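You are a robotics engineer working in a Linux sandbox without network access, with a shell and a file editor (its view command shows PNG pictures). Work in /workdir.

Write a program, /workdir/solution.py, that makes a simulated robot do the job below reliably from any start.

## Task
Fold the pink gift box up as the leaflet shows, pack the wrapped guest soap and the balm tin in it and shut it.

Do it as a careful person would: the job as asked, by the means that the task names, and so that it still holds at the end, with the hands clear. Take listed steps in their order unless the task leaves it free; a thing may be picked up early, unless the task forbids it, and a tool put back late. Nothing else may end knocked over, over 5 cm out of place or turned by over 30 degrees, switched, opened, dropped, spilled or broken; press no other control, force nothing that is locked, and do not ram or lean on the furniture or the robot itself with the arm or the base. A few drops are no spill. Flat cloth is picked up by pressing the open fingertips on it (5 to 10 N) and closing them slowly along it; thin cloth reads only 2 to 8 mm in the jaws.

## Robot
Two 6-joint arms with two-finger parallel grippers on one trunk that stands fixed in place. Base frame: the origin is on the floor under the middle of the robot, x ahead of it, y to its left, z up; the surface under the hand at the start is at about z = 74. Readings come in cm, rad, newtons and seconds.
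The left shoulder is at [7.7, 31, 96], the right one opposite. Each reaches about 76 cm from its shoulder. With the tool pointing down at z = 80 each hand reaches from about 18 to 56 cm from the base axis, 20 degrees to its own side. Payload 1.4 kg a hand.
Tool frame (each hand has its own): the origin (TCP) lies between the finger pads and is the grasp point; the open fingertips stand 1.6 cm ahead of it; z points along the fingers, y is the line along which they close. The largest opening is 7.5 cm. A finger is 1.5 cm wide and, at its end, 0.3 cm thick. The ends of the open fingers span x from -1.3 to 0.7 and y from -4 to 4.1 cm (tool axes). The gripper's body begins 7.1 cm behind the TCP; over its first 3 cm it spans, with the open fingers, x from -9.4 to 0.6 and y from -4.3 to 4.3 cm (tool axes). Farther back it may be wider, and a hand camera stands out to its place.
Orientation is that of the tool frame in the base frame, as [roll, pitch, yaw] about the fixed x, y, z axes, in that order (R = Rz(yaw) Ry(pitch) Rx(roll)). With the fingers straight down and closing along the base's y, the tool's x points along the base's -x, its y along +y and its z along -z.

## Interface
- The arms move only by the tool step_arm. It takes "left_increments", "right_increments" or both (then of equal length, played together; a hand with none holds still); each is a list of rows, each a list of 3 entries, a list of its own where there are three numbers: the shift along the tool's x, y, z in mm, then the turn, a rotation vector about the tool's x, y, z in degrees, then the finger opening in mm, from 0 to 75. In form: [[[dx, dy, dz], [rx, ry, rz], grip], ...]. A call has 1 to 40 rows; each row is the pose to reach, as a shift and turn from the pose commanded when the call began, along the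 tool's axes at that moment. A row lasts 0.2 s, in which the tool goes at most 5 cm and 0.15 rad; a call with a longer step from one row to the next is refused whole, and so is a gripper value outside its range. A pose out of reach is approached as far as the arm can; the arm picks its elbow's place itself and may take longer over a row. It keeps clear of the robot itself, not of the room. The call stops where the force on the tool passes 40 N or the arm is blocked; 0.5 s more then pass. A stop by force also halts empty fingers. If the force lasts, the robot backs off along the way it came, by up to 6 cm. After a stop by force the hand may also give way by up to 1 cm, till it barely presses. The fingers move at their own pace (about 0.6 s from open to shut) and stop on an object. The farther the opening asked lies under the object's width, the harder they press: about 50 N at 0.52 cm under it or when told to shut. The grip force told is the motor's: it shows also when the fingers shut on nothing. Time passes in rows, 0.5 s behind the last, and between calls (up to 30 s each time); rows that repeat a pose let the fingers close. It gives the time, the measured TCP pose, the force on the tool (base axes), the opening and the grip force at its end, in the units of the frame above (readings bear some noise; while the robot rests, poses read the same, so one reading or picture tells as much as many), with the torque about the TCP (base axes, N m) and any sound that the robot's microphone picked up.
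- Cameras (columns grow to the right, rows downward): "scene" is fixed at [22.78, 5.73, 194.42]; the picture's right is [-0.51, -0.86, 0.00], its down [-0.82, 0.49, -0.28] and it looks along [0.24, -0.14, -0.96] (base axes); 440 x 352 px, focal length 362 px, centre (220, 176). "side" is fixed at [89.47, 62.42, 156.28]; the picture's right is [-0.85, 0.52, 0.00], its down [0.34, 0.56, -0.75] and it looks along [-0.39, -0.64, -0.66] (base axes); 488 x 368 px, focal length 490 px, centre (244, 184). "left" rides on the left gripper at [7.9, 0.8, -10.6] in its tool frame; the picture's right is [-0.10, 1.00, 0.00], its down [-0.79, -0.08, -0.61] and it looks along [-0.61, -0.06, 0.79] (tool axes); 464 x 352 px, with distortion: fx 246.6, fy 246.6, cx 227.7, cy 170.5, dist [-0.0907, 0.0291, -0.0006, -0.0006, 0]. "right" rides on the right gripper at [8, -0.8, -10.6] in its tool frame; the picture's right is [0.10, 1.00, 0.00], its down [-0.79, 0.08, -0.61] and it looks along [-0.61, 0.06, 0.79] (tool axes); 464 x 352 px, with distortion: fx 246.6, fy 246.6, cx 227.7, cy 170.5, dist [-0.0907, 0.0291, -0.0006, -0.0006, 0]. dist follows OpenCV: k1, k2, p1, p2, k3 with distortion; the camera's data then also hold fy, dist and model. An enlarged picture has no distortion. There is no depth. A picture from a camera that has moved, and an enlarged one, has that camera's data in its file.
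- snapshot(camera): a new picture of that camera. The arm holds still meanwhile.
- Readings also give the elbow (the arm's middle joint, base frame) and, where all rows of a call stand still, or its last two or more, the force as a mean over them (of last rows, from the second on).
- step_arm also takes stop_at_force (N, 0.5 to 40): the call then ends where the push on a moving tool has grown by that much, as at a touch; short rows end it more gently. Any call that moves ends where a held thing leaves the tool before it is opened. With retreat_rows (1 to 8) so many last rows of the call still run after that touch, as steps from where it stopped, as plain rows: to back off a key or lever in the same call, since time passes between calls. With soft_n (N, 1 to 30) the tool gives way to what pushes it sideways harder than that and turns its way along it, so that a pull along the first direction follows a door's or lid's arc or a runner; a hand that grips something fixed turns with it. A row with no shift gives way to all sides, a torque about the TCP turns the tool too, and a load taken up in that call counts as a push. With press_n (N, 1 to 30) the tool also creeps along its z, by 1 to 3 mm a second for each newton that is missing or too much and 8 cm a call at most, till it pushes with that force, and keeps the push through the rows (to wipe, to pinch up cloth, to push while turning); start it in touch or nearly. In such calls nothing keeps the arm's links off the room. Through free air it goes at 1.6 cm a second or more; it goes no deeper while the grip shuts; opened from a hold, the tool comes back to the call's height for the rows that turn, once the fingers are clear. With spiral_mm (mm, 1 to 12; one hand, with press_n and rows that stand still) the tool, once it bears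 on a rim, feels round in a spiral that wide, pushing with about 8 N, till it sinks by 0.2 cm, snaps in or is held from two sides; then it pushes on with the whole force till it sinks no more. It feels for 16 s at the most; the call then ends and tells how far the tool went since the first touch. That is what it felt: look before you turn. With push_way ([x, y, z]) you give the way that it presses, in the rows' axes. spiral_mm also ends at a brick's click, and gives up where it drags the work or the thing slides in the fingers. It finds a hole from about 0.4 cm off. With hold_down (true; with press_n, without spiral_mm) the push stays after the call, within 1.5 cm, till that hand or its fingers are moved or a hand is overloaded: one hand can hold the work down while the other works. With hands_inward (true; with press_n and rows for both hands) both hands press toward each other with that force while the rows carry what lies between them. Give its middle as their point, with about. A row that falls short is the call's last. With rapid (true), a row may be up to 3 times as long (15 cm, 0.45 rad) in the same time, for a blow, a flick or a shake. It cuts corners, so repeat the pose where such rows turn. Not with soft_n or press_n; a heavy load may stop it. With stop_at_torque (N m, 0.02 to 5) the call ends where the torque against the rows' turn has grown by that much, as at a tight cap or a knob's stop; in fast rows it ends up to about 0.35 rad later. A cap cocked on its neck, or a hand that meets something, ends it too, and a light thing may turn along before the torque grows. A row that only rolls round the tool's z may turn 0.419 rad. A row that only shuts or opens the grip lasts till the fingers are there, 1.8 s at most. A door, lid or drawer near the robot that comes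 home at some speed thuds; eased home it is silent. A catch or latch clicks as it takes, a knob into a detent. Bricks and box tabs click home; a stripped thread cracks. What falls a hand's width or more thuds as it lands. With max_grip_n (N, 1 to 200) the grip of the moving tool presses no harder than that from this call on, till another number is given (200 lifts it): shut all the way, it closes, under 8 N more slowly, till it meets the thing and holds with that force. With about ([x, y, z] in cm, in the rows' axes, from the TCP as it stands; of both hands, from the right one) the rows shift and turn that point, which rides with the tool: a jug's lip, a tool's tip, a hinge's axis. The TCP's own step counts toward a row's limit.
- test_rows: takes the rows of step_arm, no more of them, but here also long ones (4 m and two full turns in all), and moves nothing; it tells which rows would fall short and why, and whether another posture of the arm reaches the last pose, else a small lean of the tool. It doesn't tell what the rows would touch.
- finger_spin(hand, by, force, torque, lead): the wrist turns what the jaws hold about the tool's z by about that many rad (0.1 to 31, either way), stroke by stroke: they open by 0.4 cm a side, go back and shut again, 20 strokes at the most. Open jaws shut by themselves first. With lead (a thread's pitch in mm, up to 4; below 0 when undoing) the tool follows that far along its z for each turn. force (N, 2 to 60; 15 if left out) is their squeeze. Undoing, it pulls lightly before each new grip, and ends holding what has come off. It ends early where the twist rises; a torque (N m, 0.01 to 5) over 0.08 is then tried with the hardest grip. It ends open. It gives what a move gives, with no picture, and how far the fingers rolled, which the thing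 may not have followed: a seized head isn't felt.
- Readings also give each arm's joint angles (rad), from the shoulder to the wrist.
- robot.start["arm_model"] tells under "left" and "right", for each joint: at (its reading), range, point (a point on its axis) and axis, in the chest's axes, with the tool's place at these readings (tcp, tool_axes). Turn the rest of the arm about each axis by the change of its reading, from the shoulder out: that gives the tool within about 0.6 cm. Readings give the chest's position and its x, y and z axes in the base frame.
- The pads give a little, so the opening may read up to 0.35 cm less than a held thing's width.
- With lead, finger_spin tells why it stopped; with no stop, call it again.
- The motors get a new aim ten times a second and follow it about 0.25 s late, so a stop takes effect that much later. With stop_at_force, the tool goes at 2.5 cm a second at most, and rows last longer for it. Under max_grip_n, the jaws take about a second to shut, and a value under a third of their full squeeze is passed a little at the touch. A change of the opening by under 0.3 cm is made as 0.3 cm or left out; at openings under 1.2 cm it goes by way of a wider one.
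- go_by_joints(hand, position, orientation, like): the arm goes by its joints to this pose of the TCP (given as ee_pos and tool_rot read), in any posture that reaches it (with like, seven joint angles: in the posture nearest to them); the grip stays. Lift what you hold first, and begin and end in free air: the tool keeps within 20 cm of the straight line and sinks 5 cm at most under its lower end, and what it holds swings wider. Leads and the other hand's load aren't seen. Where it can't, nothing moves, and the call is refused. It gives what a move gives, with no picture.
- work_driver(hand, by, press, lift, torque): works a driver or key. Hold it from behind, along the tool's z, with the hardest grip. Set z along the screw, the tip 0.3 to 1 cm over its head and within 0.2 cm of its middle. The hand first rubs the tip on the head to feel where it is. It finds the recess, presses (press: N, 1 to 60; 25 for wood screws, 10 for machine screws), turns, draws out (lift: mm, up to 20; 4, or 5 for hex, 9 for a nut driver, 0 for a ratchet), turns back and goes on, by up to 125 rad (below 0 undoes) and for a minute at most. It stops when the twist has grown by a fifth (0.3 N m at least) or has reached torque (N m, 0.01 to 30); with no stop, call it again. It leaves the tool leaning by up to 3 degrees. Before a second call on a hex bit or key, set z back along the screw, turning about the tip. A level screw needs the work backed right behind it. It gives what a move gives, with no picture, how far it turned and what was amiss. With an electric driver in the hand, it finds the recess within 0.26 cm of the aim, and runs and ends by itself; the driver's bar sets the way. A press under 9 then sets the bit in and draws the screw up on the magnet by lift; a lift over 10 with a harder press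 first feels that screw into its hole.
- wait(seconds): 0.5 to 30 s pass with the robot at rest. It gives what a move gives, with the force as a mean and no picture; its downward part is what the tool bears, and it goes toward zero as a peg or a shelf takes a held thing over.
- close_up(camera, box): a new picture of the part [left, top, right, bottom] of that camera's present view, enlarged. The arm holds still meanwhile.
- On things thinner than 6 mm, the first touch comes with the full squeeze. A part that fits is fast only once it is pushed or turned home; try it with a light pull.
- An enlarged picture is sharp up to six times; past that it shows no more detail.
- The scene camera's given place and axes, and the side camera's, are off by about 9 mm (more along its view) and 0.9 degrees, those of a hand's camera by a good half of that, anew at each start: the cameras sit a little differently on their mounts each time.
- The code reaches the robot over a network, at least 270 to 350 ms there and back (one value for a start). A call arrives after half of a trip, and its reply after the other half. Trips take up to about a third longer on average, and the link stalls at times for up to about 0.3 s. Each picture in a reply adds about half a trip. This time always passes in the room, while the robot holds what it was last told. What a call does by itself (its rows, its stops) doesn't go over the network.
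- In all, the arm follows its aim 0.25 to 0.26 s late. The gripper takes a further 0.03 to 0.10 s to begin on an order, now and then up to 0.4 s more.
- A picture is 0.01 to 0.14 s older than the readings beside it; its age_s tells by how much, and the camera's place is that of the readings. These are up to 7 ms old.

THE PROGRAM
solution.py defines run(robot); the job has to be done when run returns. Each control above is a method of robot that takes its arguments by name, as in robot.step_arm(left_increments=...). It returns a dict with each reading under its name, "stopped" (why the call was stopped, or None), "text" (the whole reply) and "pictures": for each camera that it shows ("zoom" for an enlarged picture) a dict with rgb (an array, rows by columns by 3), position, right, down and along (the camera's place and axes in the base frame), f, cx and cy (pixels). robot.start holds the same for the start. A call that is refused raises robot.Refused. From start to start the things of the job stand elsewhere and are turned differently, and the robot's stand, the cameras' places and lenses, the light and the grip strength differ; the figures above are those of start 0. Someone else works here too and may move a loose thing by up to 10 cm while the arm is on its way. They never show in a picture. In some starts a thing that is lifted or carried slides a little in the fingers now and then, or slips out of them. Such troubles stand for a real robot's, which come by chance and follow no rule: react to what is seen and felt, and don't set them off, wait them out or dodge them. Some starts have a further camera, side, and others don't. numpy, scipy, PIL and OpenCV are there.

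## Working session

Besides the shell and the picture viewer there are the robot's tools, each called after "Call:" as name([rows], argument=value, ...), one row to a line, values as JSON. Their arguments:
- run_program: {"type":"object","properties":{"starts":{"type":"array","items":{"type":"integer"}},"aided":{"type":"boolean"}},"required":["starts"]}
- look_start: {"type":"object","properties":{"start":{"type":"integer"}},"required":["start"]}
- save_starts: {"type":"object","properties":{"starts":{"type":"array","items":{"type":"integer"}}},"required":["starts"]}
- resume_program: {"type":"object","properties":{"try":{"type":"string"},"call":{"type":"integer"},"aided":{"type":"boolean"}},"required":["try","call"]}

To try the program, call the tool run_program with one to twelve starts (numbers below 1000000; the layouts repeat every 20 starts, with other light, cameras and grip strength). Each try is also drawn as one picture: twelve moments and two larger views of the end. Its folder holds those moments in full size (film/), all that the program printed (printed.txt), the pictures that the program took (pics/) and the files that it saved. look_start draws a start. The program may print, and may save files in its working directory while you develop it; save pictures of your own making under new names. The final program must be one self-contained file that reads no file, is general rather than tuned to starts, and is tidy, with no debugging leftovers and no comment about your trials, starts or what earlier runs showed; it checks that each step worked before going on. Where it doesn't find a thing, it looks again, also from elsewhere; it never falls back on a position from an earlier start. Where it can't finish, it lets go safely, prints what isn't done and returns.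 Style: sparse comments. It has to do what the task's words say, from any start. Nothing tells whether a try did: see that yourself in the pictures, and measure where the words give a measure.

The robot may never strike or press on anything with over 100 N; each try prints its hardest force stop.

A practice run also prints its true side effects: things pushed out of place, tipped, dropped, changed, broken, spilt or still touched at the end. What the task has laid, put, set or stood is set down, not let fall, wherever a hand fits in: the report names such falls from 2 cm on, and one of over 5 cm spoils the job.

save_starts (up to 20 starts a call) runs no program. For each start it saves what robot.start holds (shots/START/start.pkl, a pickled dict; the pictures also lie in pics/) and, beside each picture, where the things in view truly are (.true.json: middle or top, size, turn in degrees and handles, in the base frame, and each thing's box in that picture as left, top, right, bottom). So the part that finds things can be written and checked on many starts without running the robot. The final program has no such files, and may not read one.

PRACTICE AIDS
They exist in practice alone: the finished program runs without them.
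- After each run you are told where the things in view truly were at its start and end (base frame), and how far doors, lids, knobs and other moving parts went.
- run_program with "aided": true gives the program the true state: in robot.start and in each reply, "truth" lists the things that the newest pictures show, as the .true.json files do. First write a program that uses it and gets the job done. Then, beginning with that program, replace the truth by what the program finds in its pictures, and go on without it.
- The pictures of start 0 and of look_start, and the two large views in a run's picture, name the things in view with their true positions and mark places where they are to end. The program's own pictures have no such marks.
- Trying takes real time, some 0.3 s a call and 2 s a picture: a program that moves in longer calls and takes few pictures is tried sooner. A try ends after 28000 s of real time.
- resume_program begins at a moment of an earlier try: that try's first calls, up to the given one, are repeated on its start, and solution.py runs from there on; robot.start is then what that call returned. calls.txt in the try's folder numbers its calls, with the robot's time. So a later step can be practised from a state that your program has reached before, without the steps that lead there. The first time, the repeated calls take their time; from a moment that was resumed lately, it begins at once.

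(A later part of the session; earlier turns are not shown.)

```bash
cd /workdir && cat src/60_moves.py
```

```text
# ---------------------------------------------------------------- the moves that fold a crease

MOMENT = {'front': 29, 'back': 29, 'lid': 26, 'tuck': 25, 'ear': 11, 'wing': 17, 'outer': 20, 'top': 18, 'inner': 18}


def moment(name):
    """The moment in N cm that keeps a crease folding."""
    return MOMENT[name.split()[-1].rstrip('LR')]


def rest_after(angle):
    """Where a crease comes to rest that has been folded this far."""
    return np.interp(angle, (15, 26, 45, 110, 126, 142, 153, 180), (0, 6, 18, 53, 63, 79, 92, 120))


def on_panel(state, name, u, v):
    """Axes on a panel's outer face, with z pointing through the card."""
    return panel_frames(state)[NAMES.index(name)] @ shift(u, v, -CARD / 2)


def poke(state, name, uv, force=0.0, off=0.0, down=0.0):
    """A way that puts the shut fingertips on a panel's outer face, or so far off it; down bends the push downward."""
    T = on_panel(state, name, *uv)
    point, push = apply(T, (0, 0, -0.3 - off)), T[:3, 2] - down * UP
    return Way(any_turn(point), [state], 0, [(force * push / (push @ T[:3, 2]), point)])


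def reloading(now, angle):
    """The share of the full moment that it takes to bring a crease from its rest to this angle."""
    return min(1, 0.1 + (angle - now) / (15 + 0.75 * abs(now)))


def push_ways(state, name, spots, angles, sway):
    """Pushes a standing flap through the given angles and lets it come back; the panel that bears it sways along."""
    parent, pivot, axis, _ = PANELS[name]
    now, top = state[name], angles[-1]
    rest = rest_after(top)

    def way(angle, load=0.0, off=0.0):
        u, v = (np.interp(angle, (0, 75), values) for values in zip(*spots))
        lever = abs(axis[0] * (v - pivot[1]) - axis[1] * (u - pivot[0]))
        folds = {**state, name: angle, parent: state[parent] + load * sway(angle)}
        way = poke(folds, name, (u, v), load * moment(name) / lever, off)
        if parent == 'back':
            way.states += [{**folds, 'lid': state['lid'] + 2 * (wall - folds[parent])} for wall in (state[parent], 93)]
        return way

    ways = [way(now, off=1.2), way(now)] + [way(a, reloading(now, a)) for a in angles if a > now + 5]
    return ways + [way(rest + t * (top - rest), t) for t in (0.6, 0.25, 0)] + [way(rest, off=1.5)]


def ear_ways(state, name):
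    k, angles = 1 if name[-1] == 'L' else -1, [0, 25, 50, 75, 100, 120, 140]
    if 'front' in name:
        return push_ways(state, name, [(-7.2, 12.7 * k), (-7.5, 12.3 * k)], angles + [163], lambda _: 0)
    return push_ways(state, name, [(8.4, 12.3 * k), (7.5, 12.3 * k)], angles + [158, 175],
                     lambda angle: (91 - state['back']) * np.interp(angle, (70, 135), (1, -0.2)))


def wing_ways(state, k):
    angles = [25, 50, 75, 100, 120, 140, 158, 174]
    return push_ways(state, 'wing' + SIDES[k], [(18.0, 11.7 * k), (17.7, 11.8 * k)], angles, lambda angle: 7 * cos(angle))


def wall_ways(state, name, v):
    """Pushes a raised wall over, presses it nearly flat on the floor and lets it come back."""
    now, back = state[name], name == 'back'

    def way(angle, torque=0.0, off=0.0):
        lever = np.interp(angle, (100, 130), (6.3, 7.2) if back else (4.8, 5.9))
        return poke({**state, name: angle}, name, ((5.65 + lever) * (1 if back else -1), v), torque / lever, off,
                    np.interp(angle, (125, 141), (0, 0.8)))

    over = [way(now, off=1.2), way(now)]
    over += [way(a, 0.9 * reloading(now, a) * moment(name)) for a in (60, 75, 90, 105, 118, 130) if a > now + 5]
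    flat = [way(150, 100), way(156, 140), way(158, 165), way(150, 70)] if back else [way(148, 80), way(150, 100), way(146, 55)]
    return over + [way(141, 55)], flat + [way(138, 20), way(120, 9), way(100, 2), way(88), way(88, off=1.5)]


EDGES = {'front': ('front', (-12.45, 0), 180, 6.8, {}),
         'back': ('tuck', (29.4, 0), 0, 23.75, {'lid': 11, 'tuck': 4}),
         'outerL': ('innerL', (0, 23), 90, 14.2, {'topL': 7, 'innerL': 6}),
         'outerR': ('innerR', (0, -23), -90, 14.2, {'topR': 7, 'innerR': 6})}


def raise_ways(state, name, v=0.0, top=100.0):
    """Gets a finger under the edge of a flap that lies on the table, lifts the flap and lets it come back."""
    panel, uv, outward, lever, give = EDGES[name]
    uv, weight, state = np.add(uv, (0, v)), moment(name) / lever, {**state, **dict.fromkeys(give, 0.0)}
    level = (on_panel({**state, name: 0}, panel, *uv) @ pose(rz(outward)))[:3, :3]

    def way(angle, out, tilts, inward=0.0, up=0.0, leans=(0,), rise=0.0):
        load, grip = max(0, up / weight), np.interp(angle, (20, 45), (7.2, 3.2))
        folds = {**state, name: angle, **{key: load * a for key, a in give.items()}}
        E = on_panel(folds, panel, *uv) @ pose(rz(outward))
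        point = apply(E, (out, 0, 0.05)) + rise * UP
        turns = [(flip, lean, tilt) for flip in (-1, 1) for lean in leans for tilt in np.atleast_1d(tilts)]
        poses = [pose(level @ rx(lean) @ ry(tilt) @ rz(90 * flip) @ DOWN, point) @ shift(y=flip * grip / 2)
                 for flip, lean, tilt in turns]
        return Way(poses, [folds if angle > 10 else {**folds, name: -5}], grip,
                   [(E[:3, :3] @ (-inward, 0, up), point)], 20, [0.001 * (abs(lean) - tilt) for _, lean, tilt in turns])

    free, some, steep = range(-40, 41, 10), (-10, 0, 10), (55,) if name == 'front' else (46, 54)
    grab, slant = 3.0 + 0.85 * weight, 4.0
    seat = [way(0, 1.5, slant), way(0, 1.5, slant, 0, -2.5), way(0, 1, slant, 2, -2.5), way(0, -0.3, slant, grab, -2.5)]
    if state[name] > 10:
        ways = [way(0, 2.5, steep, leans=some, rise=2)] + [way(0, out, steep, push, -1.5, some) for out, push in ((2, 0), (-0.4, 2.5))]
    else:
        ways = [way(0, 1.5, slant, rise=2), *seat, way(0, -0.4, 22, grab, -2), way(0, -0.4, 40, grab, -2), way(0, -0.2, 40, 0, -1),
                way(0, 1.5, 36, rise=0.4), way(0, 1.5, 20, rise=0.4), *seat]
        ways += [way(0, -0.4, tilts, grab, -2, some) for tilts in (22, 38, steep)]
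    ways += [way(4, -1.2, steep, grab + 0.4 * weight, weight / 2, some)]
    rest = rest_after(top)
    for a in np.arange(20, top + 1, 20):
        ways.append(way(a, -1.8, steep if a < 30 else (38, 46, 54), 0.7 * weight * max(0, 1.3 - a / 60), weight, free))
    ways += [way((top + rest) / 2, -1.8, (38, 46, 54), 0, weight / 2, free),
             way(rest - 3, -1.8, (30, 38, 46, 54), leans=free), way(rest - 3, 1.5, (30, 38, 46, 54), leans=free)]
    ways[-1].states = ways[-2].states = [{**state, name: rest}]
    return ways


def bearing(state, spot):
    """The way to press on a spot: on top of a wall it leans inward, lest the box tip."""
    return box_axes(state)[:3, :3] @ (0, -0.0028 * spot[1] * spot[2], -1)


def hold_way(states, spots, force):
    """Presses the box down at one of the spots; on top of a wall the hand leans away from the lid."""
    B, (_, v, height) = box_axes(states[0]), spots[0]
    poses = np.concatenate([any_turn(apply(B, spot)) for spot in spots])
    if height > 1:
        poses = poses[abs(np.sign(v) * poses[:, :3, 2] @ B[:3, 1] + 0.62) < 0.16]
    return Way(poses, states, 0, [(force * bearing(states[0], spots[0]), None)])


def floor_spots(us, vs):
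    return cuboid(us, vs, (CARD,))


def drag_ways(states, uv):
    """Slides the flat blank through these places with a fingertip pressed on it."""
    points = [apply(box_axes(state), (*uv, CARD)) for state in states]
    upright = TURNS[:, 2, 2] < -cos(40)

    def way(i, rise=0.0, force=0 * UP):
        poses = any_turn(points[i] + rise * UP)[upright]
        digging = np.maximum(0, poses[:, :2, 2] @ force[:2])
        return Way(poses, [states[i]], 0, [(force, None)], 12, digging + 0.2 * poses[:, 2, 2])

    ways = [way(0, 2), way(0), way(0, 0, -4 * UP)]
    ways += [way(i, 0, 2.2 * d / (norm(d) + 0.1) - 4 * UP) for i, d in enumerate(np.diff(points, axis=0), 1)]
    return ways + [way(-1), way(-1, 3)]


def wall_grips(state, v, depth=2.0):
    """Hand poses that pinch the front wall from above."""
    T = on_panel(state, 'front', -12.45 + depth, v) @ shift(z=CARD / 2)
    return np.array([T @ pose(ry(90) @ rz(90) @ ry(lean) @ rz(spin)) for lean in range(-45, 46, 15) for spin in (0, 180)])


def off_wall(state):
    """The shift that draws the fingers up off the front wall."""
    return shift(*-3.6 * on_panel(state, 'front', 0, 0)[:3, 0])


def pinch_way(states, vs, force):
    """Holds the box down by its front wall and keeps that upright."""
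    poses = np.concatenate([wall_grips({**states[0], 'front': 89.3}, v, 2.5) for v in vs])
    return Way(poses, [{**state, 'front': 89.3} for state in states], 2.5, [(-force * UP, None)])


def upright_ways(state, k):
    """Stands the back wall up by a push on the wing."""
    now = state['back']
    angles = [(now, 1.5), *((a, 0) for a in np.linspace(now, 99, 4)), (93, 0), (87, 0), (87, 1.5)]
    return [poke({**state, 'back': a}, 'wing' + SIDES[k], (18.0, 10.0 * k), 0, off) for a, off in angles]


def roll_ways(state, k):
    """Rolls a raised side over its ears: one finger turns the inner wall down, the other backs the outer wall."""
    outer, top, inner = (name + SIDES[k] for name in ('outer', 'top', 'inner'))
    B = box_axes(state) @ pose(rz(90 * k))
    level, crease = B[:3, :3], apply(B, (8.82, 0, 0))

    def way(wall, fold, load=0.0, off=0.0):
        tilt = min(62, np.interp(fold, (10, 45, 70, 95, 115, 135, 150), (62, 55, 40, 25, 12, 4, 0)) + 90 - wall)
        folds = {**state, outer: wall, top: min(90, 0.8 * fold), inner: fold - min(90, 0.8 * fold)}
        T = on_panel(folds, inner, -0.8, k * np.interp(fold, (0, 90), (19.6, 20.6)))
        point, force, inward = apply(T, (0, 0, -off)), load * T[:3, 2], on_panel(folds, outer, 0, 0)[:3, 2]
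        grip = min(7.0, ((point - crease) @ inward + 0.2 + off) / cos(tilt + wall - 90))
        grip = grip if fold > 30 else np.interp(wall, (45, 90), (1, 6.5))
        backing = max(0, 26 + np.cross(point - crease, force) @ level[:, 1]) / 6.5 * (fold > 60 and load > 0)
        poses = [pose(level @ ry(tilt) @ rx(lean) @ rz(90 * flip) @ DOWN, point) @ shift(y=-flip * grip / 2)
                 for flip in (-1, 1) for lean in k * np.arange(-40, 1, 8)]
        return Way(poses, [folds if fold < 30 else {**state, outer: 0, top: 0, inner: 0}], grip,
                   [(force, point), (backing * inward, crease + 6.5 * np.cross(level[:, 1], inward))], 25)

    now, begun = state[outer], state[top] + state[inner]
    ways = [way(now, begun, 0, 1.8), way(now, begun), way((now + 90) / 2, begun + 1, 1), way(90, begun + 7, 2.5)]
    ways += [way(90, fold, 4.2) for fold in (45, 70, 95, 115, 135, 150, 162) if fold > begun + 15]
    return ways + [astride(state, k)]


def astride(state, k):
    """Puts the fingers to either side of a rolled wall."""
    B = box_axes(state) @ pose(rz(90 * k), (-0.8, 8.5 * k, 2.3))
    poses = [B @ pose(rx(lean) @ rz(90 * flip) @ DOWN) for flip in (-1, 1) for lean in k * np.arange(-40, 1, 8)]
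    return Way(poses, [{**state, **{name + SIDES[k]: 90 for name in ('outer', 'top', 'inner')}}], 1.6, turn=8)


def strip_way(state, k):
    """Presses on the top of a rolled wall, with the fingertips across it and bearing on its inner edge."""
    B, spot = box_axes(state), (-0.5, 8.3 * k, 7.25)
    poses = any_turn(apply(B, spot))
    outward = k * poses[:, :3, 0] @ B[:3, 1]
    slope = poses[:, 2, 0] * np.sign(outward)
    return Way(poses, [state], 0, [(30 * bearing(state, spot), None)], extra=1 - abs(outward) + slope ** 2 + 8 * np.maximum(0, -slope))


def rim_spots(k):
    return cuboid((-2, 0, 2), (8.5 * k,), (7.1,))


def brush(state, v, facing, force=0.0, slope=0.0, off=0.0, yields=20):
    """Sets the side of the shut fingers against the tuck's edge; it faces, and pushes, so many degrees downward."""
    B = box_axes(state)[:3, :3]
    ends, roots = cuboid((0.6, -0.6), (-0.3, 0.3), (0,)), cuboid((0.6, -3.8), (-1.6, 1.6), (-5,))
    normal, push = (B @ ry(a)[:, 0] for a in (facing, slope))
    point = on_panel(state, 'tuck', 29.4, v)[:3, 3] - off * normal
    marks, ridges = ((TURNS @ rows.T).transpose(0, 2, 1) for rows in (0.6 * ends + 0.4 * roots, roots - ends))
    first = np.arange(len(TURNS)), np.argmax(marks @ normal, 1)
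    ridge = ridges[first] @ B
    miss = abs(np.degrees(np.arctan2(ridge[:, 0], ridge[:, 2])) - facing)
    good = (miss < 8) & (abs(ridge[:, 1]) < 0.7 * ridge[:, 2])
    poses = [pose(R, point - mark) for R, mark in zip(TURNS[good], marks[first][good])]
    return Way(poses, [{**state, 'tuck': state['tuck'] + yields}], 0, [(force * push, point)], 15, 0.01 * miss[good])


def lean_ways(state, v):
    """Bends the lid back while the back wall is held down, so that it will lean away from the side walls."""
    def way(lid, force=0.0, off=0.0):
        return brush({**state, 'back': 150, 'lid': lid, 'tuck': state['tuck'] - 2 * force}, v, -40, force, -60 - lid, off, -10)

    now = state['lid']
    return [way(now, off=2), way(now), way(-10, 1.4), way(-20, 1.6), way(-28, 1.6), way(-14, 0.5), way(-6), way(-6, off=2)]


def tuck_ways(state, v):
    """Brings the tuck down on the front wall, bends it over that wall and folds it on while the lid comes back up."""
    def way(lid, tuck, *push, **off):
        return brush({**state, 'lid': lid, 'tuck': tuck, 'wingL': 90, 'wingR': 90}, v, *push, **off)

    lid, tuck = state['lid'], state.get('tuck', 0)
    ways = [way(lid, tuck, 35, off=1.5), way(lid, tuck, 35)]
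    ways += [way(a, tuck + 3, 35, 2.5, 125 - a) for a in (60, 75, 86) if a > lid + 5]
    ways += [way(88, 18, 35, 6.2, 48), way(87, 36, 30, 6, 25), way(84, 56, 20, 5.3, 5), way(78, 76, 12, 4.6, 2),
             way(66, 89, 10, 4.4, 6), way(54, 94, 10, 4.4, 10), way(45, 102, 12, 4.4, 14)]
    return ways + [way(45, 85, 15, 2.2, 15), way(47, 60, 20), way(47, 50, 20, off=1.5)]


def tuck_in_ways(state, v, tilt=28):
    """One finger folds the creased tuck under the lid; the other presses the lid down till the box is shut."""
    level = box_axes(state)[:3, :3] @ rz(180)
    across = level @ ry(tilt) @ (-1, 0, 0)

    def way(lid, tuck, push=0.0, press=0.0, grip=None, off=0.0, holding=True):
        folds = {**state, 'lid': lid, 'tuck': tuck, 'wingL': 90, 'wingR': 90}
        T, top = on_panel(folds, 'tuck', 27.3, v), on_panel(folds, 'lid', 20.3, v)
        low = apply(T, (0, 0, -0.15 - off)) if holding else apply(top, (0, 0, -0.1 - off)) - grip * across
        grip = grip or (top[:3, 3] - low) @ top[:3, 2] / (across @ top[:3, 2])
        poses = [pose(level @ ry(tilt) @ rx(lean) @ rz(90 * flip) @ DOWN, low + grip / 2 * across)
                 for flip in (-1, 1) for lean in range(-40, 41, 8)]
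        return Way(poses, [folds], grip, [(push * T[:3, 2], low), (press * top[:3, 2], low + grip * across)], 12)

    lid, tuck = state['lid'], state['tuck']
    ways = [way(lid, tuck, grip=6, off=1.5), way(lid, tuck, grip=6), way(52, 72, 2.4, 0, 6), way(52, 88, 4.2, 0, 6),
            way(52, 102, 5.8, 0, 6), way(52, 114, 6.2, 0, 5.5), way(54, 115, 6.2, 1.5), way(60, 114, 6, 3), way(66, 111, 5, 4)]
    return ways + [way(lid, 95, 0, press, 7, off, False)
                   for lid, press, off in ((68, 4, 0), (80, 7, 0), (91, 10, 0), (93, 13, 0), (89, 1, 0), (88, 0, 2))]


def lid_ways(state):
    """Presses the lid home."""
    angles = [(state['lid'], 0, 1.5), (state['lid'], 0, 0), (76, 4, 0), (84, 6, 0), (92, 9, 0), (93, 12, 0), (90, 2, 0), (88, 0, 0), (88, 0, 2)]
    return [poke({**state, 'lid': a, 'tuck': 95}, 'lid', (21.8, 0), force, off, 0.5) for a, force, off in angles]


def lower_ways(state, v):
    """Brings the lid down by its tuck, wings inside, so that it stays half shut."""
    def way(lid, force=0.0, off=0.0):
        return poke({**state, 'lid': lid, 'tuck': state.get('tuck', 0) + 2 * force, 'wingL': 90, 'wingR': 90},
                    'tuck', (28.1, v), force, off)

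    now = state.get('lid', 0)
    ways = [way(now, off=1.5), way(now)] + [way(a, 1.8) for a in (15, 30, 45, 60, 75, 87) if a > now + 7]
    return ways + [way(70, 0.6), way(52), way(50, off=1.5)]


# ---------------------------------------------------------------- the gifts
# A gift's pose lies at the middle of its underside, with x along its length.

def gift_evidence(view):
    """A map that is 1 where a view shows neither table, wood, card nor cloth, and one that tells lilac from green."""
    colour, clear = shades(cv2.GaussianBlur(view.rgb, (0, 0), 0.8)), view.hidden == 0
    plain = clear & (abs(colour[..., 1] + 0.02) < 0.1) & (abs(colour[..., 2] + 0.08) < 0.15) & (colour[..., 0] > 4.4)
    light, red, blue = np.moveaxis(colour - np.median(colour[plain if plain.any() else clear], 0), -1, 0)
    odd = np.clip(np.max([light - 0.12, blue - 0.06, -0.06 - red], 0) / 0.06, 0, 1)
    for blob in blobs(clear & (red - blue > 0.2) & (light > -1.2), 1500):
        odd = np.maximum(odd, filled_hull(blob))
    return (2 * odd * np.clip((0.22 + blue - red) / 0.14, 0, 1) * np.clip((light + 1.3) / 0.3, 0, 1) - 1) * clear, red + blue


class Gift:
    def __init__(self, name, size, berth, turns):
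        self.name, self.size, self.berth, self.turns = name, np.array(size), np.array(berth), turns
        self.pose, self.round = None, size[0] == size[1]
        rim = [(cos(a), sin(a), 0) for a in range(0, 360, 15)] if self.round else [(1, 1, 0), (-1, 1, 0), (-1, -1, 0), (1, -1, 0)]
        self.outline = self.size * rim / 2

    def find(self, views, centre, reach, cell):
        """The pose near the centre at which the gift's top fits the views best, and how well, from 0 to 1."""
        axis, half = np.arange(-reach - 6, reach + 6, cell), int(7 / cell)
        top = np.r_[centre[:2], centre[2] + self.size[2]]
        points = top + cuboid(axis, axis, (0,)).reshape(len(axis), -1, 3)
        maps, best = [], (-np.inf, None)
        for view in views:
            evidence, tint = gift_evidence(view)
            wrong = np.clip(((tint if self.round else -tint) - 0.15) / 0.15, 0, 1) * (evidence > 0)
            maps.append(sample(np.float32(evidence - wrong), view.project(points)) * view.shows(points))
        for yaw in range(0, 1 if self.round else 180, 4):
            outline, score = self.outline @ rz(yaw).T, 0
            for view, image in zip(views, maps):
                lean = (view.T[:3, 3] - top) * min(1.2, self.size[2] / (view.T[2, 3] - top[2]))
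                face, whole = (cv2.fillConvexPoly(np.zeros((2 * half + 1,) * 2, np.float32),
                                                  cv2.convexHull(np.int32(16 * (shape[:, 1::-1] / cell + half))), 1, shift=4)
                               for shape in (0.96 * outline, np.r_[outline, outline + lean]))
                ring = cv2.dilate(whole, disc(int(0.8 / cell))) - whole
                score += cv2.filter2D(image, -1, face / face.sum() - ring / ring.sum(), borderType=cv2.BORDER_CONSTANT)
            _, top_score, _, (j, i) = cv2.minMaxLoc(score, np.uint8(norm(points - top, axis=-1) < reach))
            best = max(best, (top_score / 2 / len(views), pose(rz(yaw), points[i, j] - self.size[2] * UP)), key=lambda option: option[0])
        return best

    def picks(self):
        """Hand poses that grip it where it lies, for each of the grips."""
        return np.array([self.pose @ pose(rz(turn)) for turn in self.turns])[None] @ GRIPS[:, None]

    def places(self, state):
        """Hand poses that hold it in its berth in the box, for each of the grips."""
        turns = range(0, 360, 90) if len(self.turns) == 2 else self.turns
        return np.array([box_axes(state) @ pose(rz(turn), (*self.berth, CARD)) for turn in turns])[None] @ GRIPS[:, None]


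TILTS = cuboid(range(-36, 37, 6), (-10, -5, 0, 5, 10), (0,))
GRIPS = np.array([pose(rx(roll) @ ry(lean) @ DOWN, (0, 0, 0.4 + 0.6 * sin(abs(lean)) + 2.5 * sin(abs(roll))))
                  for lean, roll, _ in TILTS])
GRIP_COST = 0.3 * (TILTS[:, 0] / 36) ** 2 + 0.6 * (TILTS[:, 1] / 10) ** 2


def in_box(state, T):
    return (abs(apply(inv(box_axes(state)), T[:3, 3])[:2]) < (5.5, 8.5)).all()


def ferry(pick, place, state):
    """Hand poses that take a gift low over the table, over the box's wall and above its berth."""
    B = box_axes(state)
    start, end = (apply(inv(B), T[:3, 3]) for T in (pick, place))
    stops = [start, end]
    if start[0] > -6 and not in_box(state, pick):
        stops.insert(1, np.array([-1.5, 21 * np.sign(start[1]), 0]))
    points = np.concatenate([np.linspace(a, b, 7)[1:] for a, b in zip(stops, stops[1:])])
    points = np.r_[[start], points]
    beside = norm(np.maximum(abs(points[:, :2]) - (5.8, 9), 0), axis=1)
    points[:, 2] = end[2] + (1.0 if in_box(state, pick) else np.interp(beside, (6, 11), (8.6, 3.6)))
    turn = np.degrees(rvec(place[:3, :3] @ pick[:3, :3].T)[2])
    return np.array([pose(rz(turn * min(1, i / 6)) @ pick[:3, :3], p) for i, p in enumerate(apply(B, points))])
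```

```bash
cd /workdir && cat src/80_steps.py
```

```text
# ---------------------------------------------------------------- the job

STATIONS = {'back': (39, -15, -100), 'front': (41, -13, -62), 'sides': (38, -21, 0), 'gifts': (36, -6, 0), 'lid': (40, -14, 0)}
SIDE_PARTS = ('outer', 'top', 'inner', 'front ear', 'back ear')


def side_of(name):
    return 1 if name[-1] == 'L' else -1


def far_spots(k):
    return floor_spots((-2, 0), (-2 * k, -5 * k))


class Job(Bench):
    def __init__(self, rig, blank, table):
        super().__init__(rig, blank, table)
        self.done, self.tries = set(), Counter()
        self.gifts = {gift.name: gift for gift in (Gift('tin', (5, 5, 1.8), (-0.3, -3.9), range(0, 360, 20)),
                                                   Gift('soap', (7, 4.5, 2), (-0.3, 2.9), (0, 180)))}

    def loose(self):
        locked = [side for side in 'LR' if 'top' + side in self.done]
        fast = ['front', 'back'] * bool(locked) + [part + side for part in SIDE_PARTS for side in locked]
        return [name for name in NAMES[1:] if name not in fast]

    def next_step(self):
        """The first step that the box still needs, as a method and what it works on."""
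        s = self.state
        if max(s[name] for name in NAMES if 'ear' in name) < 40:
            for wall in 'back', 'front':
                if s[wall] > 72:
                    self.done.add(wall)
                if s[wall] < 25:
                    return self.raise_wall, wall
                if s[wall] < 55 or wall not in self.done:
                    return self.crease_wall, wall
        for side in 'LR':
            for ear in 'front ear' + side, 'back ear' + side:
                if s[ear] < 68 and s['outer' + side] < 25:
                    return self.fold_ear, ear
        for side in 'LR':
            if s['outer' + side] < 25:
                return self.raise_side, 'outer' + side
            if s['top' + side] + s['inner' + side] < 150:
                return self.roll_side, 'inner' + side
            if 'top' + side not in self.done:
                return (self.lock_side, 'top' + side) if 'inner' + side in self.done else (self.pinch_side, 'inner' + side)
        for name in self.gifts:
            if name not in self.done:
                return self.pack, name
        if s['lid'] < 30:
            for wing in 'wingL', 'wingR':
                if s[wing] < 78:
                    return self.fold_wing, wing
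            return self.lower_lid, 'lid'
        if s['tuck'] < 38:
            return self.crease_tuck, 'tuck'
        if s['lid'] < 68:
            return self.tuck_in, 'tuck'
        if s['lid'] < 88:
            return self.press_lid, 'lid'

    def run(self):
        while self.next_step():
            step, name = self.next_step()
            self.tries[step.__name__, name] += 1
            if self.tries[step.__name__, name] > (9 if name in self.gifts else 5):
                raise Trouble('%s (%s) did not work' % (step.__name__.replace('_', ' '), name))
            try:
                step(name)
            except Trouble as trouble:
                print('Trying again, as', trouble)
                self.back_off()
            self.observe()

    def remaining(self):
        parts = {'folding': {'topL', 'topR'} <= self.done, **{'packing the ' + name: name in self.done for name in self.gifts}, 'shutting the lid': False}
        return ', '.join(part for part, done in parts.items() if not done)

    def withdraw(self):
        """Takes both hands clear of the box."""
        for _ in range(2):
            try:
                return self.rest(*self.rig.arms)
            except Trouble:
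                self.back_off()

    def ready(self, task, station):
        """Moves the box where a task has room; returns the task."""
        self.bring(lambda state: [task(state)], STATIONS[station])
        return task(self.state)

    def wall_tasks(self, state, name):
        """The tasks that raise the back or the front wall and crease it."""
        state = {**state, 'back': min(state['back'], 80)}
        k = 1 if state['yaw'] < 0 else -1
        worker, v, near, clear = {
            'back': (self.right, 0, floor_spots((0, -2, -3.5), (0,)), floor_spots((-3.2, -3.9), (-4, -1, 2))),
            'front': (self.hand(k), 2.5 * k, floor_spots((-2, 0, 2), (-2 * k, -3.5 * k)), floor_spots((1, 2.5), (-2 * k, -4 * k)))}[name]
        over, flat = wall_ways({**state, name: state[name] if state[name] > 25 else 45}, name, 1.2 * v)
        return [Task(worker, raise_ways(state, name, v), near), Task(worker, over + flat, clear, len(over), 13)][int(state[name] > 25):]

    def raise_wall(self, name):
        self.bring(lambda state: self.wall_tasks(state, name), STATIONS[name])
        self.work(self.wall_tasks(self.state, name)[0], **{name: 45})

    def raise_side(self, name):
        k = side_of(name)
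        self.work(self.ready(lambda s: Task(self.hand(k), raise_ways(s, name), far_spots(k)), 'sides'), **{name: 45})

    def crease_wall(self, name):
        """Presses a raised wall nearly flat, so that it stays upright."""
        task = self.ready(lambda state: self.wall_tasks(state, name)[-1], name)
        steps = self.begin(task)
        self.expect(**{name: 141})
        self.follow(task.worker, steps[:task.held - 1], feel=True)
        self.let_go()
        self.rest(self.rig.other(task.worker))
        self.follow(task.worker, steps[task.held - 1:task.held])
        if name == 'back' and self.state['lid'] > -3:
            self.lean_lid(self.rig.other(task.worker))
        self.expect(**{name: 88})
        self.follow(task.worker, steps[task.held:])

    def lean_lid(self, arm):
        self.expect(back=150)
        steps, _ = choose(arm, lean_ways(self.state, 0), self.in_the_way(arm))
        self.go(arm, steps[0])
        self.expect(lid=-6)
        self.follow(arm, steps[1:])
        self.rest(arm)

    def fold_ear(self, name):
        k = side_of(name)
        self.work(self.ready(lambda s: Task(self.hand(k), ear_ways(s, name), far_spots(k)), 'sides'), True, **{name: 82})

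    def roll_side(self, name):
        """Rolls a raised side over its ears and eases its tabs into the slots; the first side needs the walls stood up."""
        k, first = side_of(name), not self.done & {'topL', 'topR'}

        def task(state):
            before = upright_ways({**state, 'front': 90}, k) if first else []
            return Task(self.hand(k), before + roll_ways({**state, 'front': 90, 'back': 90}, k), -k * np.array([2, 4, 6]), force=14)

        task = self.ready(task, 'sides')
        worker, steps = task.worker, self.begin(task)
        if first:
            count = len(upright_ways(self.state, k)) - 1
            self.follow(worker, steps[:count], 0.6)
            self.expect(front=90, back=90)
            self.go(worker, steps[count])
            steps = steps[count + 1:]
        self.expect(**{part + name[-1]: 90 for part in SIDE_PARTS})
        self.follow(worker, steps, 0.6)
        self.squeeze(worker, steps[-1].pose, name)
        self.let_go()

    def squeeze(self, arm, T, name):
        """Pinches a rolled wall shut and eases off, so that its tabs drop into the slots."""
        self.rig.heard, shut = '', 0
        for _ in range(5):
            self.rig.play({arm: [Step(T, 0)] * 6}, max_grip_n=200)
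            shut += arm.width < 1.05
            self.rig.play({arm: [Step(T, 0, -3 * UP)] * 5}, max_grip_n=10)
            self.rig.play({arm: [Step(T, 0, -5 * UP)] * 5}, max_grip_n=4)
            if shut > 1 or 'click' in self.rig.heard:
                break
        self.rig.play({arm: [Step(T, 2.8)] * 3}, max_grip_n=200)
        self.must({arm: [Step(shift(z=7) @ T)]})
        self.done |= {name, 'tabs' + name[-1]} if 'click' in self.rig.heard else {name}

    def pinch_side(self, name):
        worker = self.hand(side_of(name))
        (pinch,), _ = choose(worker, [astride(self.state, side_of(name))], self.in_the_way(worker))
        self.go(worker, Step(shift(z=7) @ pinch.pose, 2.8))
        self.confirm()
        self.must({worker: [Step(pinch.pose)]}, pace=1.0)
        self.squeeze(worker, pinch.pose, name)

    def lock_side(self, name):
        """Presses a rolled wall down till its tabs click home."""
        k = side_of(name)
        worker = self.hand(k)
        (press,), _ = choose(worker, [strip_way(self.state, k)], self.in_the_way(worker))
        self.go(worker, Step(shift(z=1.5) @ press.pose, 0))
        self.confirm()
        self.rig.heard = ''
        self.must({worker: [Step(press.pose)]}, pace=0.7)
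        for share in 0.2, 0.4, 0.55, 0.7, 0.85, 1.0:
            if not self.rig.move({worker: [Step(press.pose, 0, share * press.force)]}):
                break
            if norm((worker.now() - press.pose)[:3, 3]) > 1.8:
                raise Trouble('the finger slid off the wall')
        if 'click' in self.rig.heard or 'tabs' + name[-1] in self.done:
            self.done.add(name)
            self.expect(front=90, back=90, **{part + name[-1]: 90 for part in SIDE_PARTS})
        self.done.discard('inner' + name[-1])
        self.must({worker: [Step(press.pose), Step(shift(z=3) @ press.pose)]})

    def grip_costs(self, arm, poses, gift, rises):
        """For each grip and turn, the strain of the hand at these poses and so far above them."""
        grip, states, each = gift.size[1] + 1, [self.state, {**self.state, 'lid': self.state['lid'] + 3}], poses.reshape(-1, 4, 4)
        room = [rooms(arm, shift(z=rise) @ each, grip, states) for rise in rises]
        room[0][2] = room[-1][2]
        cost = strain(np.min(room, 0))
        for other in self.gifts.values():
            if other is not gift and other.pose is not None:
                tips = spread(inv(other.pose) @ each, cuboid((0,), (-grip / 2, grip / 2), (0,)))
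                cost += np.clip(1.6 - (abs(tips) - other.size / 2)[..., :2].max(-1).min(-1), 0, 1.6) ** 2
        return cost.reshape(poses.shape[:2])

    def spot(self, gift, views, centre, reach, cell=0.25):
        """Updates the poses of the gifts that the views show near the centre; tells whether this gift is among them."""
        for some in [views] + [[view] for view in views if len(views) > 1]:
            found = {one: one.find(some, np.r_[centre[:2], TABLE + 0.4], reach, cell) for one in self.gifts.values()}
            sure = [one for one, (score, T) in found.items()
                    if score > 0.58 and all(score >= rival or norm((P - T)[:3, 3]) > 3.5 for rival, P in found.values())]
            if gift in sure:
                for one in sure:
                    one.pose = found[one][1]
                return True
        return False

    def search(self, gift):
        """Looks for a gift where it last was, then on the tray, on the way to the box and all round the box."""
        box = box_axes(self.state)[:3, 3]
        places = [gift.pose[:3, 3]] if gift.pose is not None else []
        places += self.table.trays + [(tray + box) / 2 for tray in self.table.trays] + [box + (0, v, 0) for v in (20, 0, -15)]
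        for centre in places:
            inside = norm(centre - box) < 8
            self.watch(self.left, centre + cuboid((-9, 9), (-9, 9), (0,)), self.state['yaw'] - 30 if inside else 0, 65)
            if self.spot(gift, [self.rig.look_down(centre, 44), self.rig.look(self.left)], centre, 8 if inside else 18):
                return
            self.rest(self.right)
        raise Trouble('the %s was not found' % gift.name)

    def stowed(self, gift):
        """Whether a gift lies about in its berth, clear of where the wings and the tuck will come."""
        u, v, _ = apply(inv(box_axes(self.state)) @ gift.pose, gift.outline).T
        astray = abs(v.mean() - gift.berth[1]) > 0.4 + 0.7 * self.tries['pack', gift.name]
        return -4.8 < u.min() and u.max() < 6 and abs(v).max() < 7.2 and not astray

    def pack(self, name):
        """Takes a gift from where it lies and sets it down in the box; then sees that all packed so far lies right."""
        gift = self.gifts[name]
        self.search(gift)
        self.transfer(gift, self.approach(gift))
        packed = [gift] + [other for other in self.gifts.values() if other.name in self.done]
        self.observe()
        for one in packed:
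            self.done.discard(one.name)
            self.search(one)
            if self.stowed(one):
                self.done.add(one.name)

    def opening(self, gift):
        return gift.size[1] + 1.3 if in_box(self.state, gift.pose) else 7.2

    def approach(self, gift):
        """Brings the box into reach and a hand over a gift; returns that hand's arm."""
        costs = {arm: GRIP_COST + self.grip_costs(arm, gift.picks(), gift, (0, 5)).min(1) for arm in self.rig.arms}
        arm = min(costs, key=lambda arm: costs[arm].min() - 0.2 * arm.side)
        good = costs[arm] < costs[arm].min() + 0.6
        if not in_box(self.state, gift.pose):
            self.bring(lambda s: [Task(arm, [Way(gift.places(s)[good].reshape(-1, 4, 4), [s], gift.size[1] + 1)])], STATIONS['gifts'])
        self.rest(self.rig.other(arm))
        for _ in range(4):
            before = gift.pose[:3, 3]
            self.go(arm, Step(shift(z=6) @ self.trip(arm, gift)[0], self.opening(gift)))
            if not self.spot(gift, [self.rig.look(arm)], before, 6, 0.15):
                self.search(gift)
            elif norm(gift.pose[:3, 3] - before) < 1.5:
                return arm
        raise Trouble('the %s did not stay in sight' % gift.name)

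    def transfer(self, gift, arm):
        def bear(poses, pace):
            self.must({arm: [Step(T) for T in poses]}, pace=pace, hold=2, max_grip_n=30)
            if abs(arm.width - gift.size[1]) > 0.6:
                raise Trouble('the %s was not held' % gift.name)

        self.has_moved(1.2)
        pick, path, place = self.trip(arm, gift)
        berth = inv(box_axes(self.state)) @ place
        above = Step(shift(z=3.5) @ pick, self.opening(gift))
        self.must({arm: [above]}, free=True)
        self.settle(arm, [], above)
        self.must({arm: [Step(pick)]}, pace=0.8, hold=2)
        try:
            self.must({arm: [Step(pick, 0)]}, hold=5, max_grip_n=30)
            bear([pick], 1.0)
            bear(path[:1], 0.9)
            if self.has_moved(1.2):
                path = ferry(pick, box_axes(self.state) @ berth, self.state)
            bear(path[1:], 2.5)
            self.has_moved(1.8)
            place = box_axes(self.state) @ berth
            bear([shift(z=(path[-1] - place)[2, 3]) @ place, shift(z=-0.4) @ place], 0.9)
            gift.pose = box_axes(self.state) @ shift(*gift.berth, CARD)
            self.must({arm: [Step(shift(z=-0.2) @ place, gift.size[1] + 0.9)]}, hold=4)
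        finally:
            self.rig.play({arm: [arm.step]}, max_grip_n=200)
        self.must({arm: [Step(shift(z=9) @ place)]}, pace=1.2)

    def trip(self, arm, gift):
        """The hand's pose to pick a gift, its poses on the way to the box and its pose to set the gift down."""
        picks, places = gift.picks(), gift.places(self.state)
        first, last = self.grip_costs(arm, picks, gift, (0, 5)), self.grip_costs(arm, places, gift, (0, 4, 9))
        roll = abs(arm.joints(picks)[0][:, :, None, 5] - arm.joints(places)[0][:, None, :, 5])
        cost, options = GRIP_COST[:, None, None] + first[:, :, None] + last[:, None] + 0.05 * roll ** 2, []
        for g, i, j in zip(*np.unravel_index(np.argsort(cost, axis=None)[:25], cost.shape)):
            path = ferry(picks[g, i], places[g, j], self.state)
            room = rooms(arm, path, gift.size[1], [self.state], self.in_the_way(arm))
            options.append((cost[g, i, j] + strain(room.min(1)), (picks[g, i], path, places[g, j])))
        return min(options, key=lambda option: option[0])[1]

    def fold_wing(self, name):
        k = side_of(name)
        self.work(self.ready(lambda s: Task(self.hand(k), wing_ways(s, k), k * np.array([-5, -2.5, 0])), 'lid'), True, **{name: 90})

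    def closing(self, state):
        """The three tasks that shut the lid."""
        return [Task(self.right, ways, rim_spots(1), force=22) for ways in (
            lower_ways(state, 3), tuck_ways({**state, 'lid': 48}, 4), tuck_in_ways({**state, 'lid': 46, 'tuck': 53}, 3))]

    def lower_lid(self, _):
        self.bring(self.closing, STATIONS['lid'])
        self.work(self.closing(self.state)[0], True, lid=48, wingL=90, wingR=90)

    def crease_tuck(self, _):
        self.work(Task(self.right, tuck_ways(self.state, 4), rim_spots(1), force=22), True, lid=46, tuck=53)

    def tuck_in(self, _):
        """Guides the tuck in; the holding hand leaves before the lid can catch it."""
        steps = self.begin(Task(self.right, tuck_in_ways(self.state, 3), rim_spots(1), force=22))
        self.expect(lid=91, tuck=88)
        self.follow(self.right, steps[:-5])
        self.let_go()
        self.follow(self.right, steps[-5:])

    def press_lid(self, _):
        steps, _ = choose(self.right, lid_ways(self.state), self.in_the_way(self.right))
        self.go(self.right, steps[0])
        self.confirm()
        self.expect(lid=91, tuck=88)
        self.follow(self.right, steps[1:])
```

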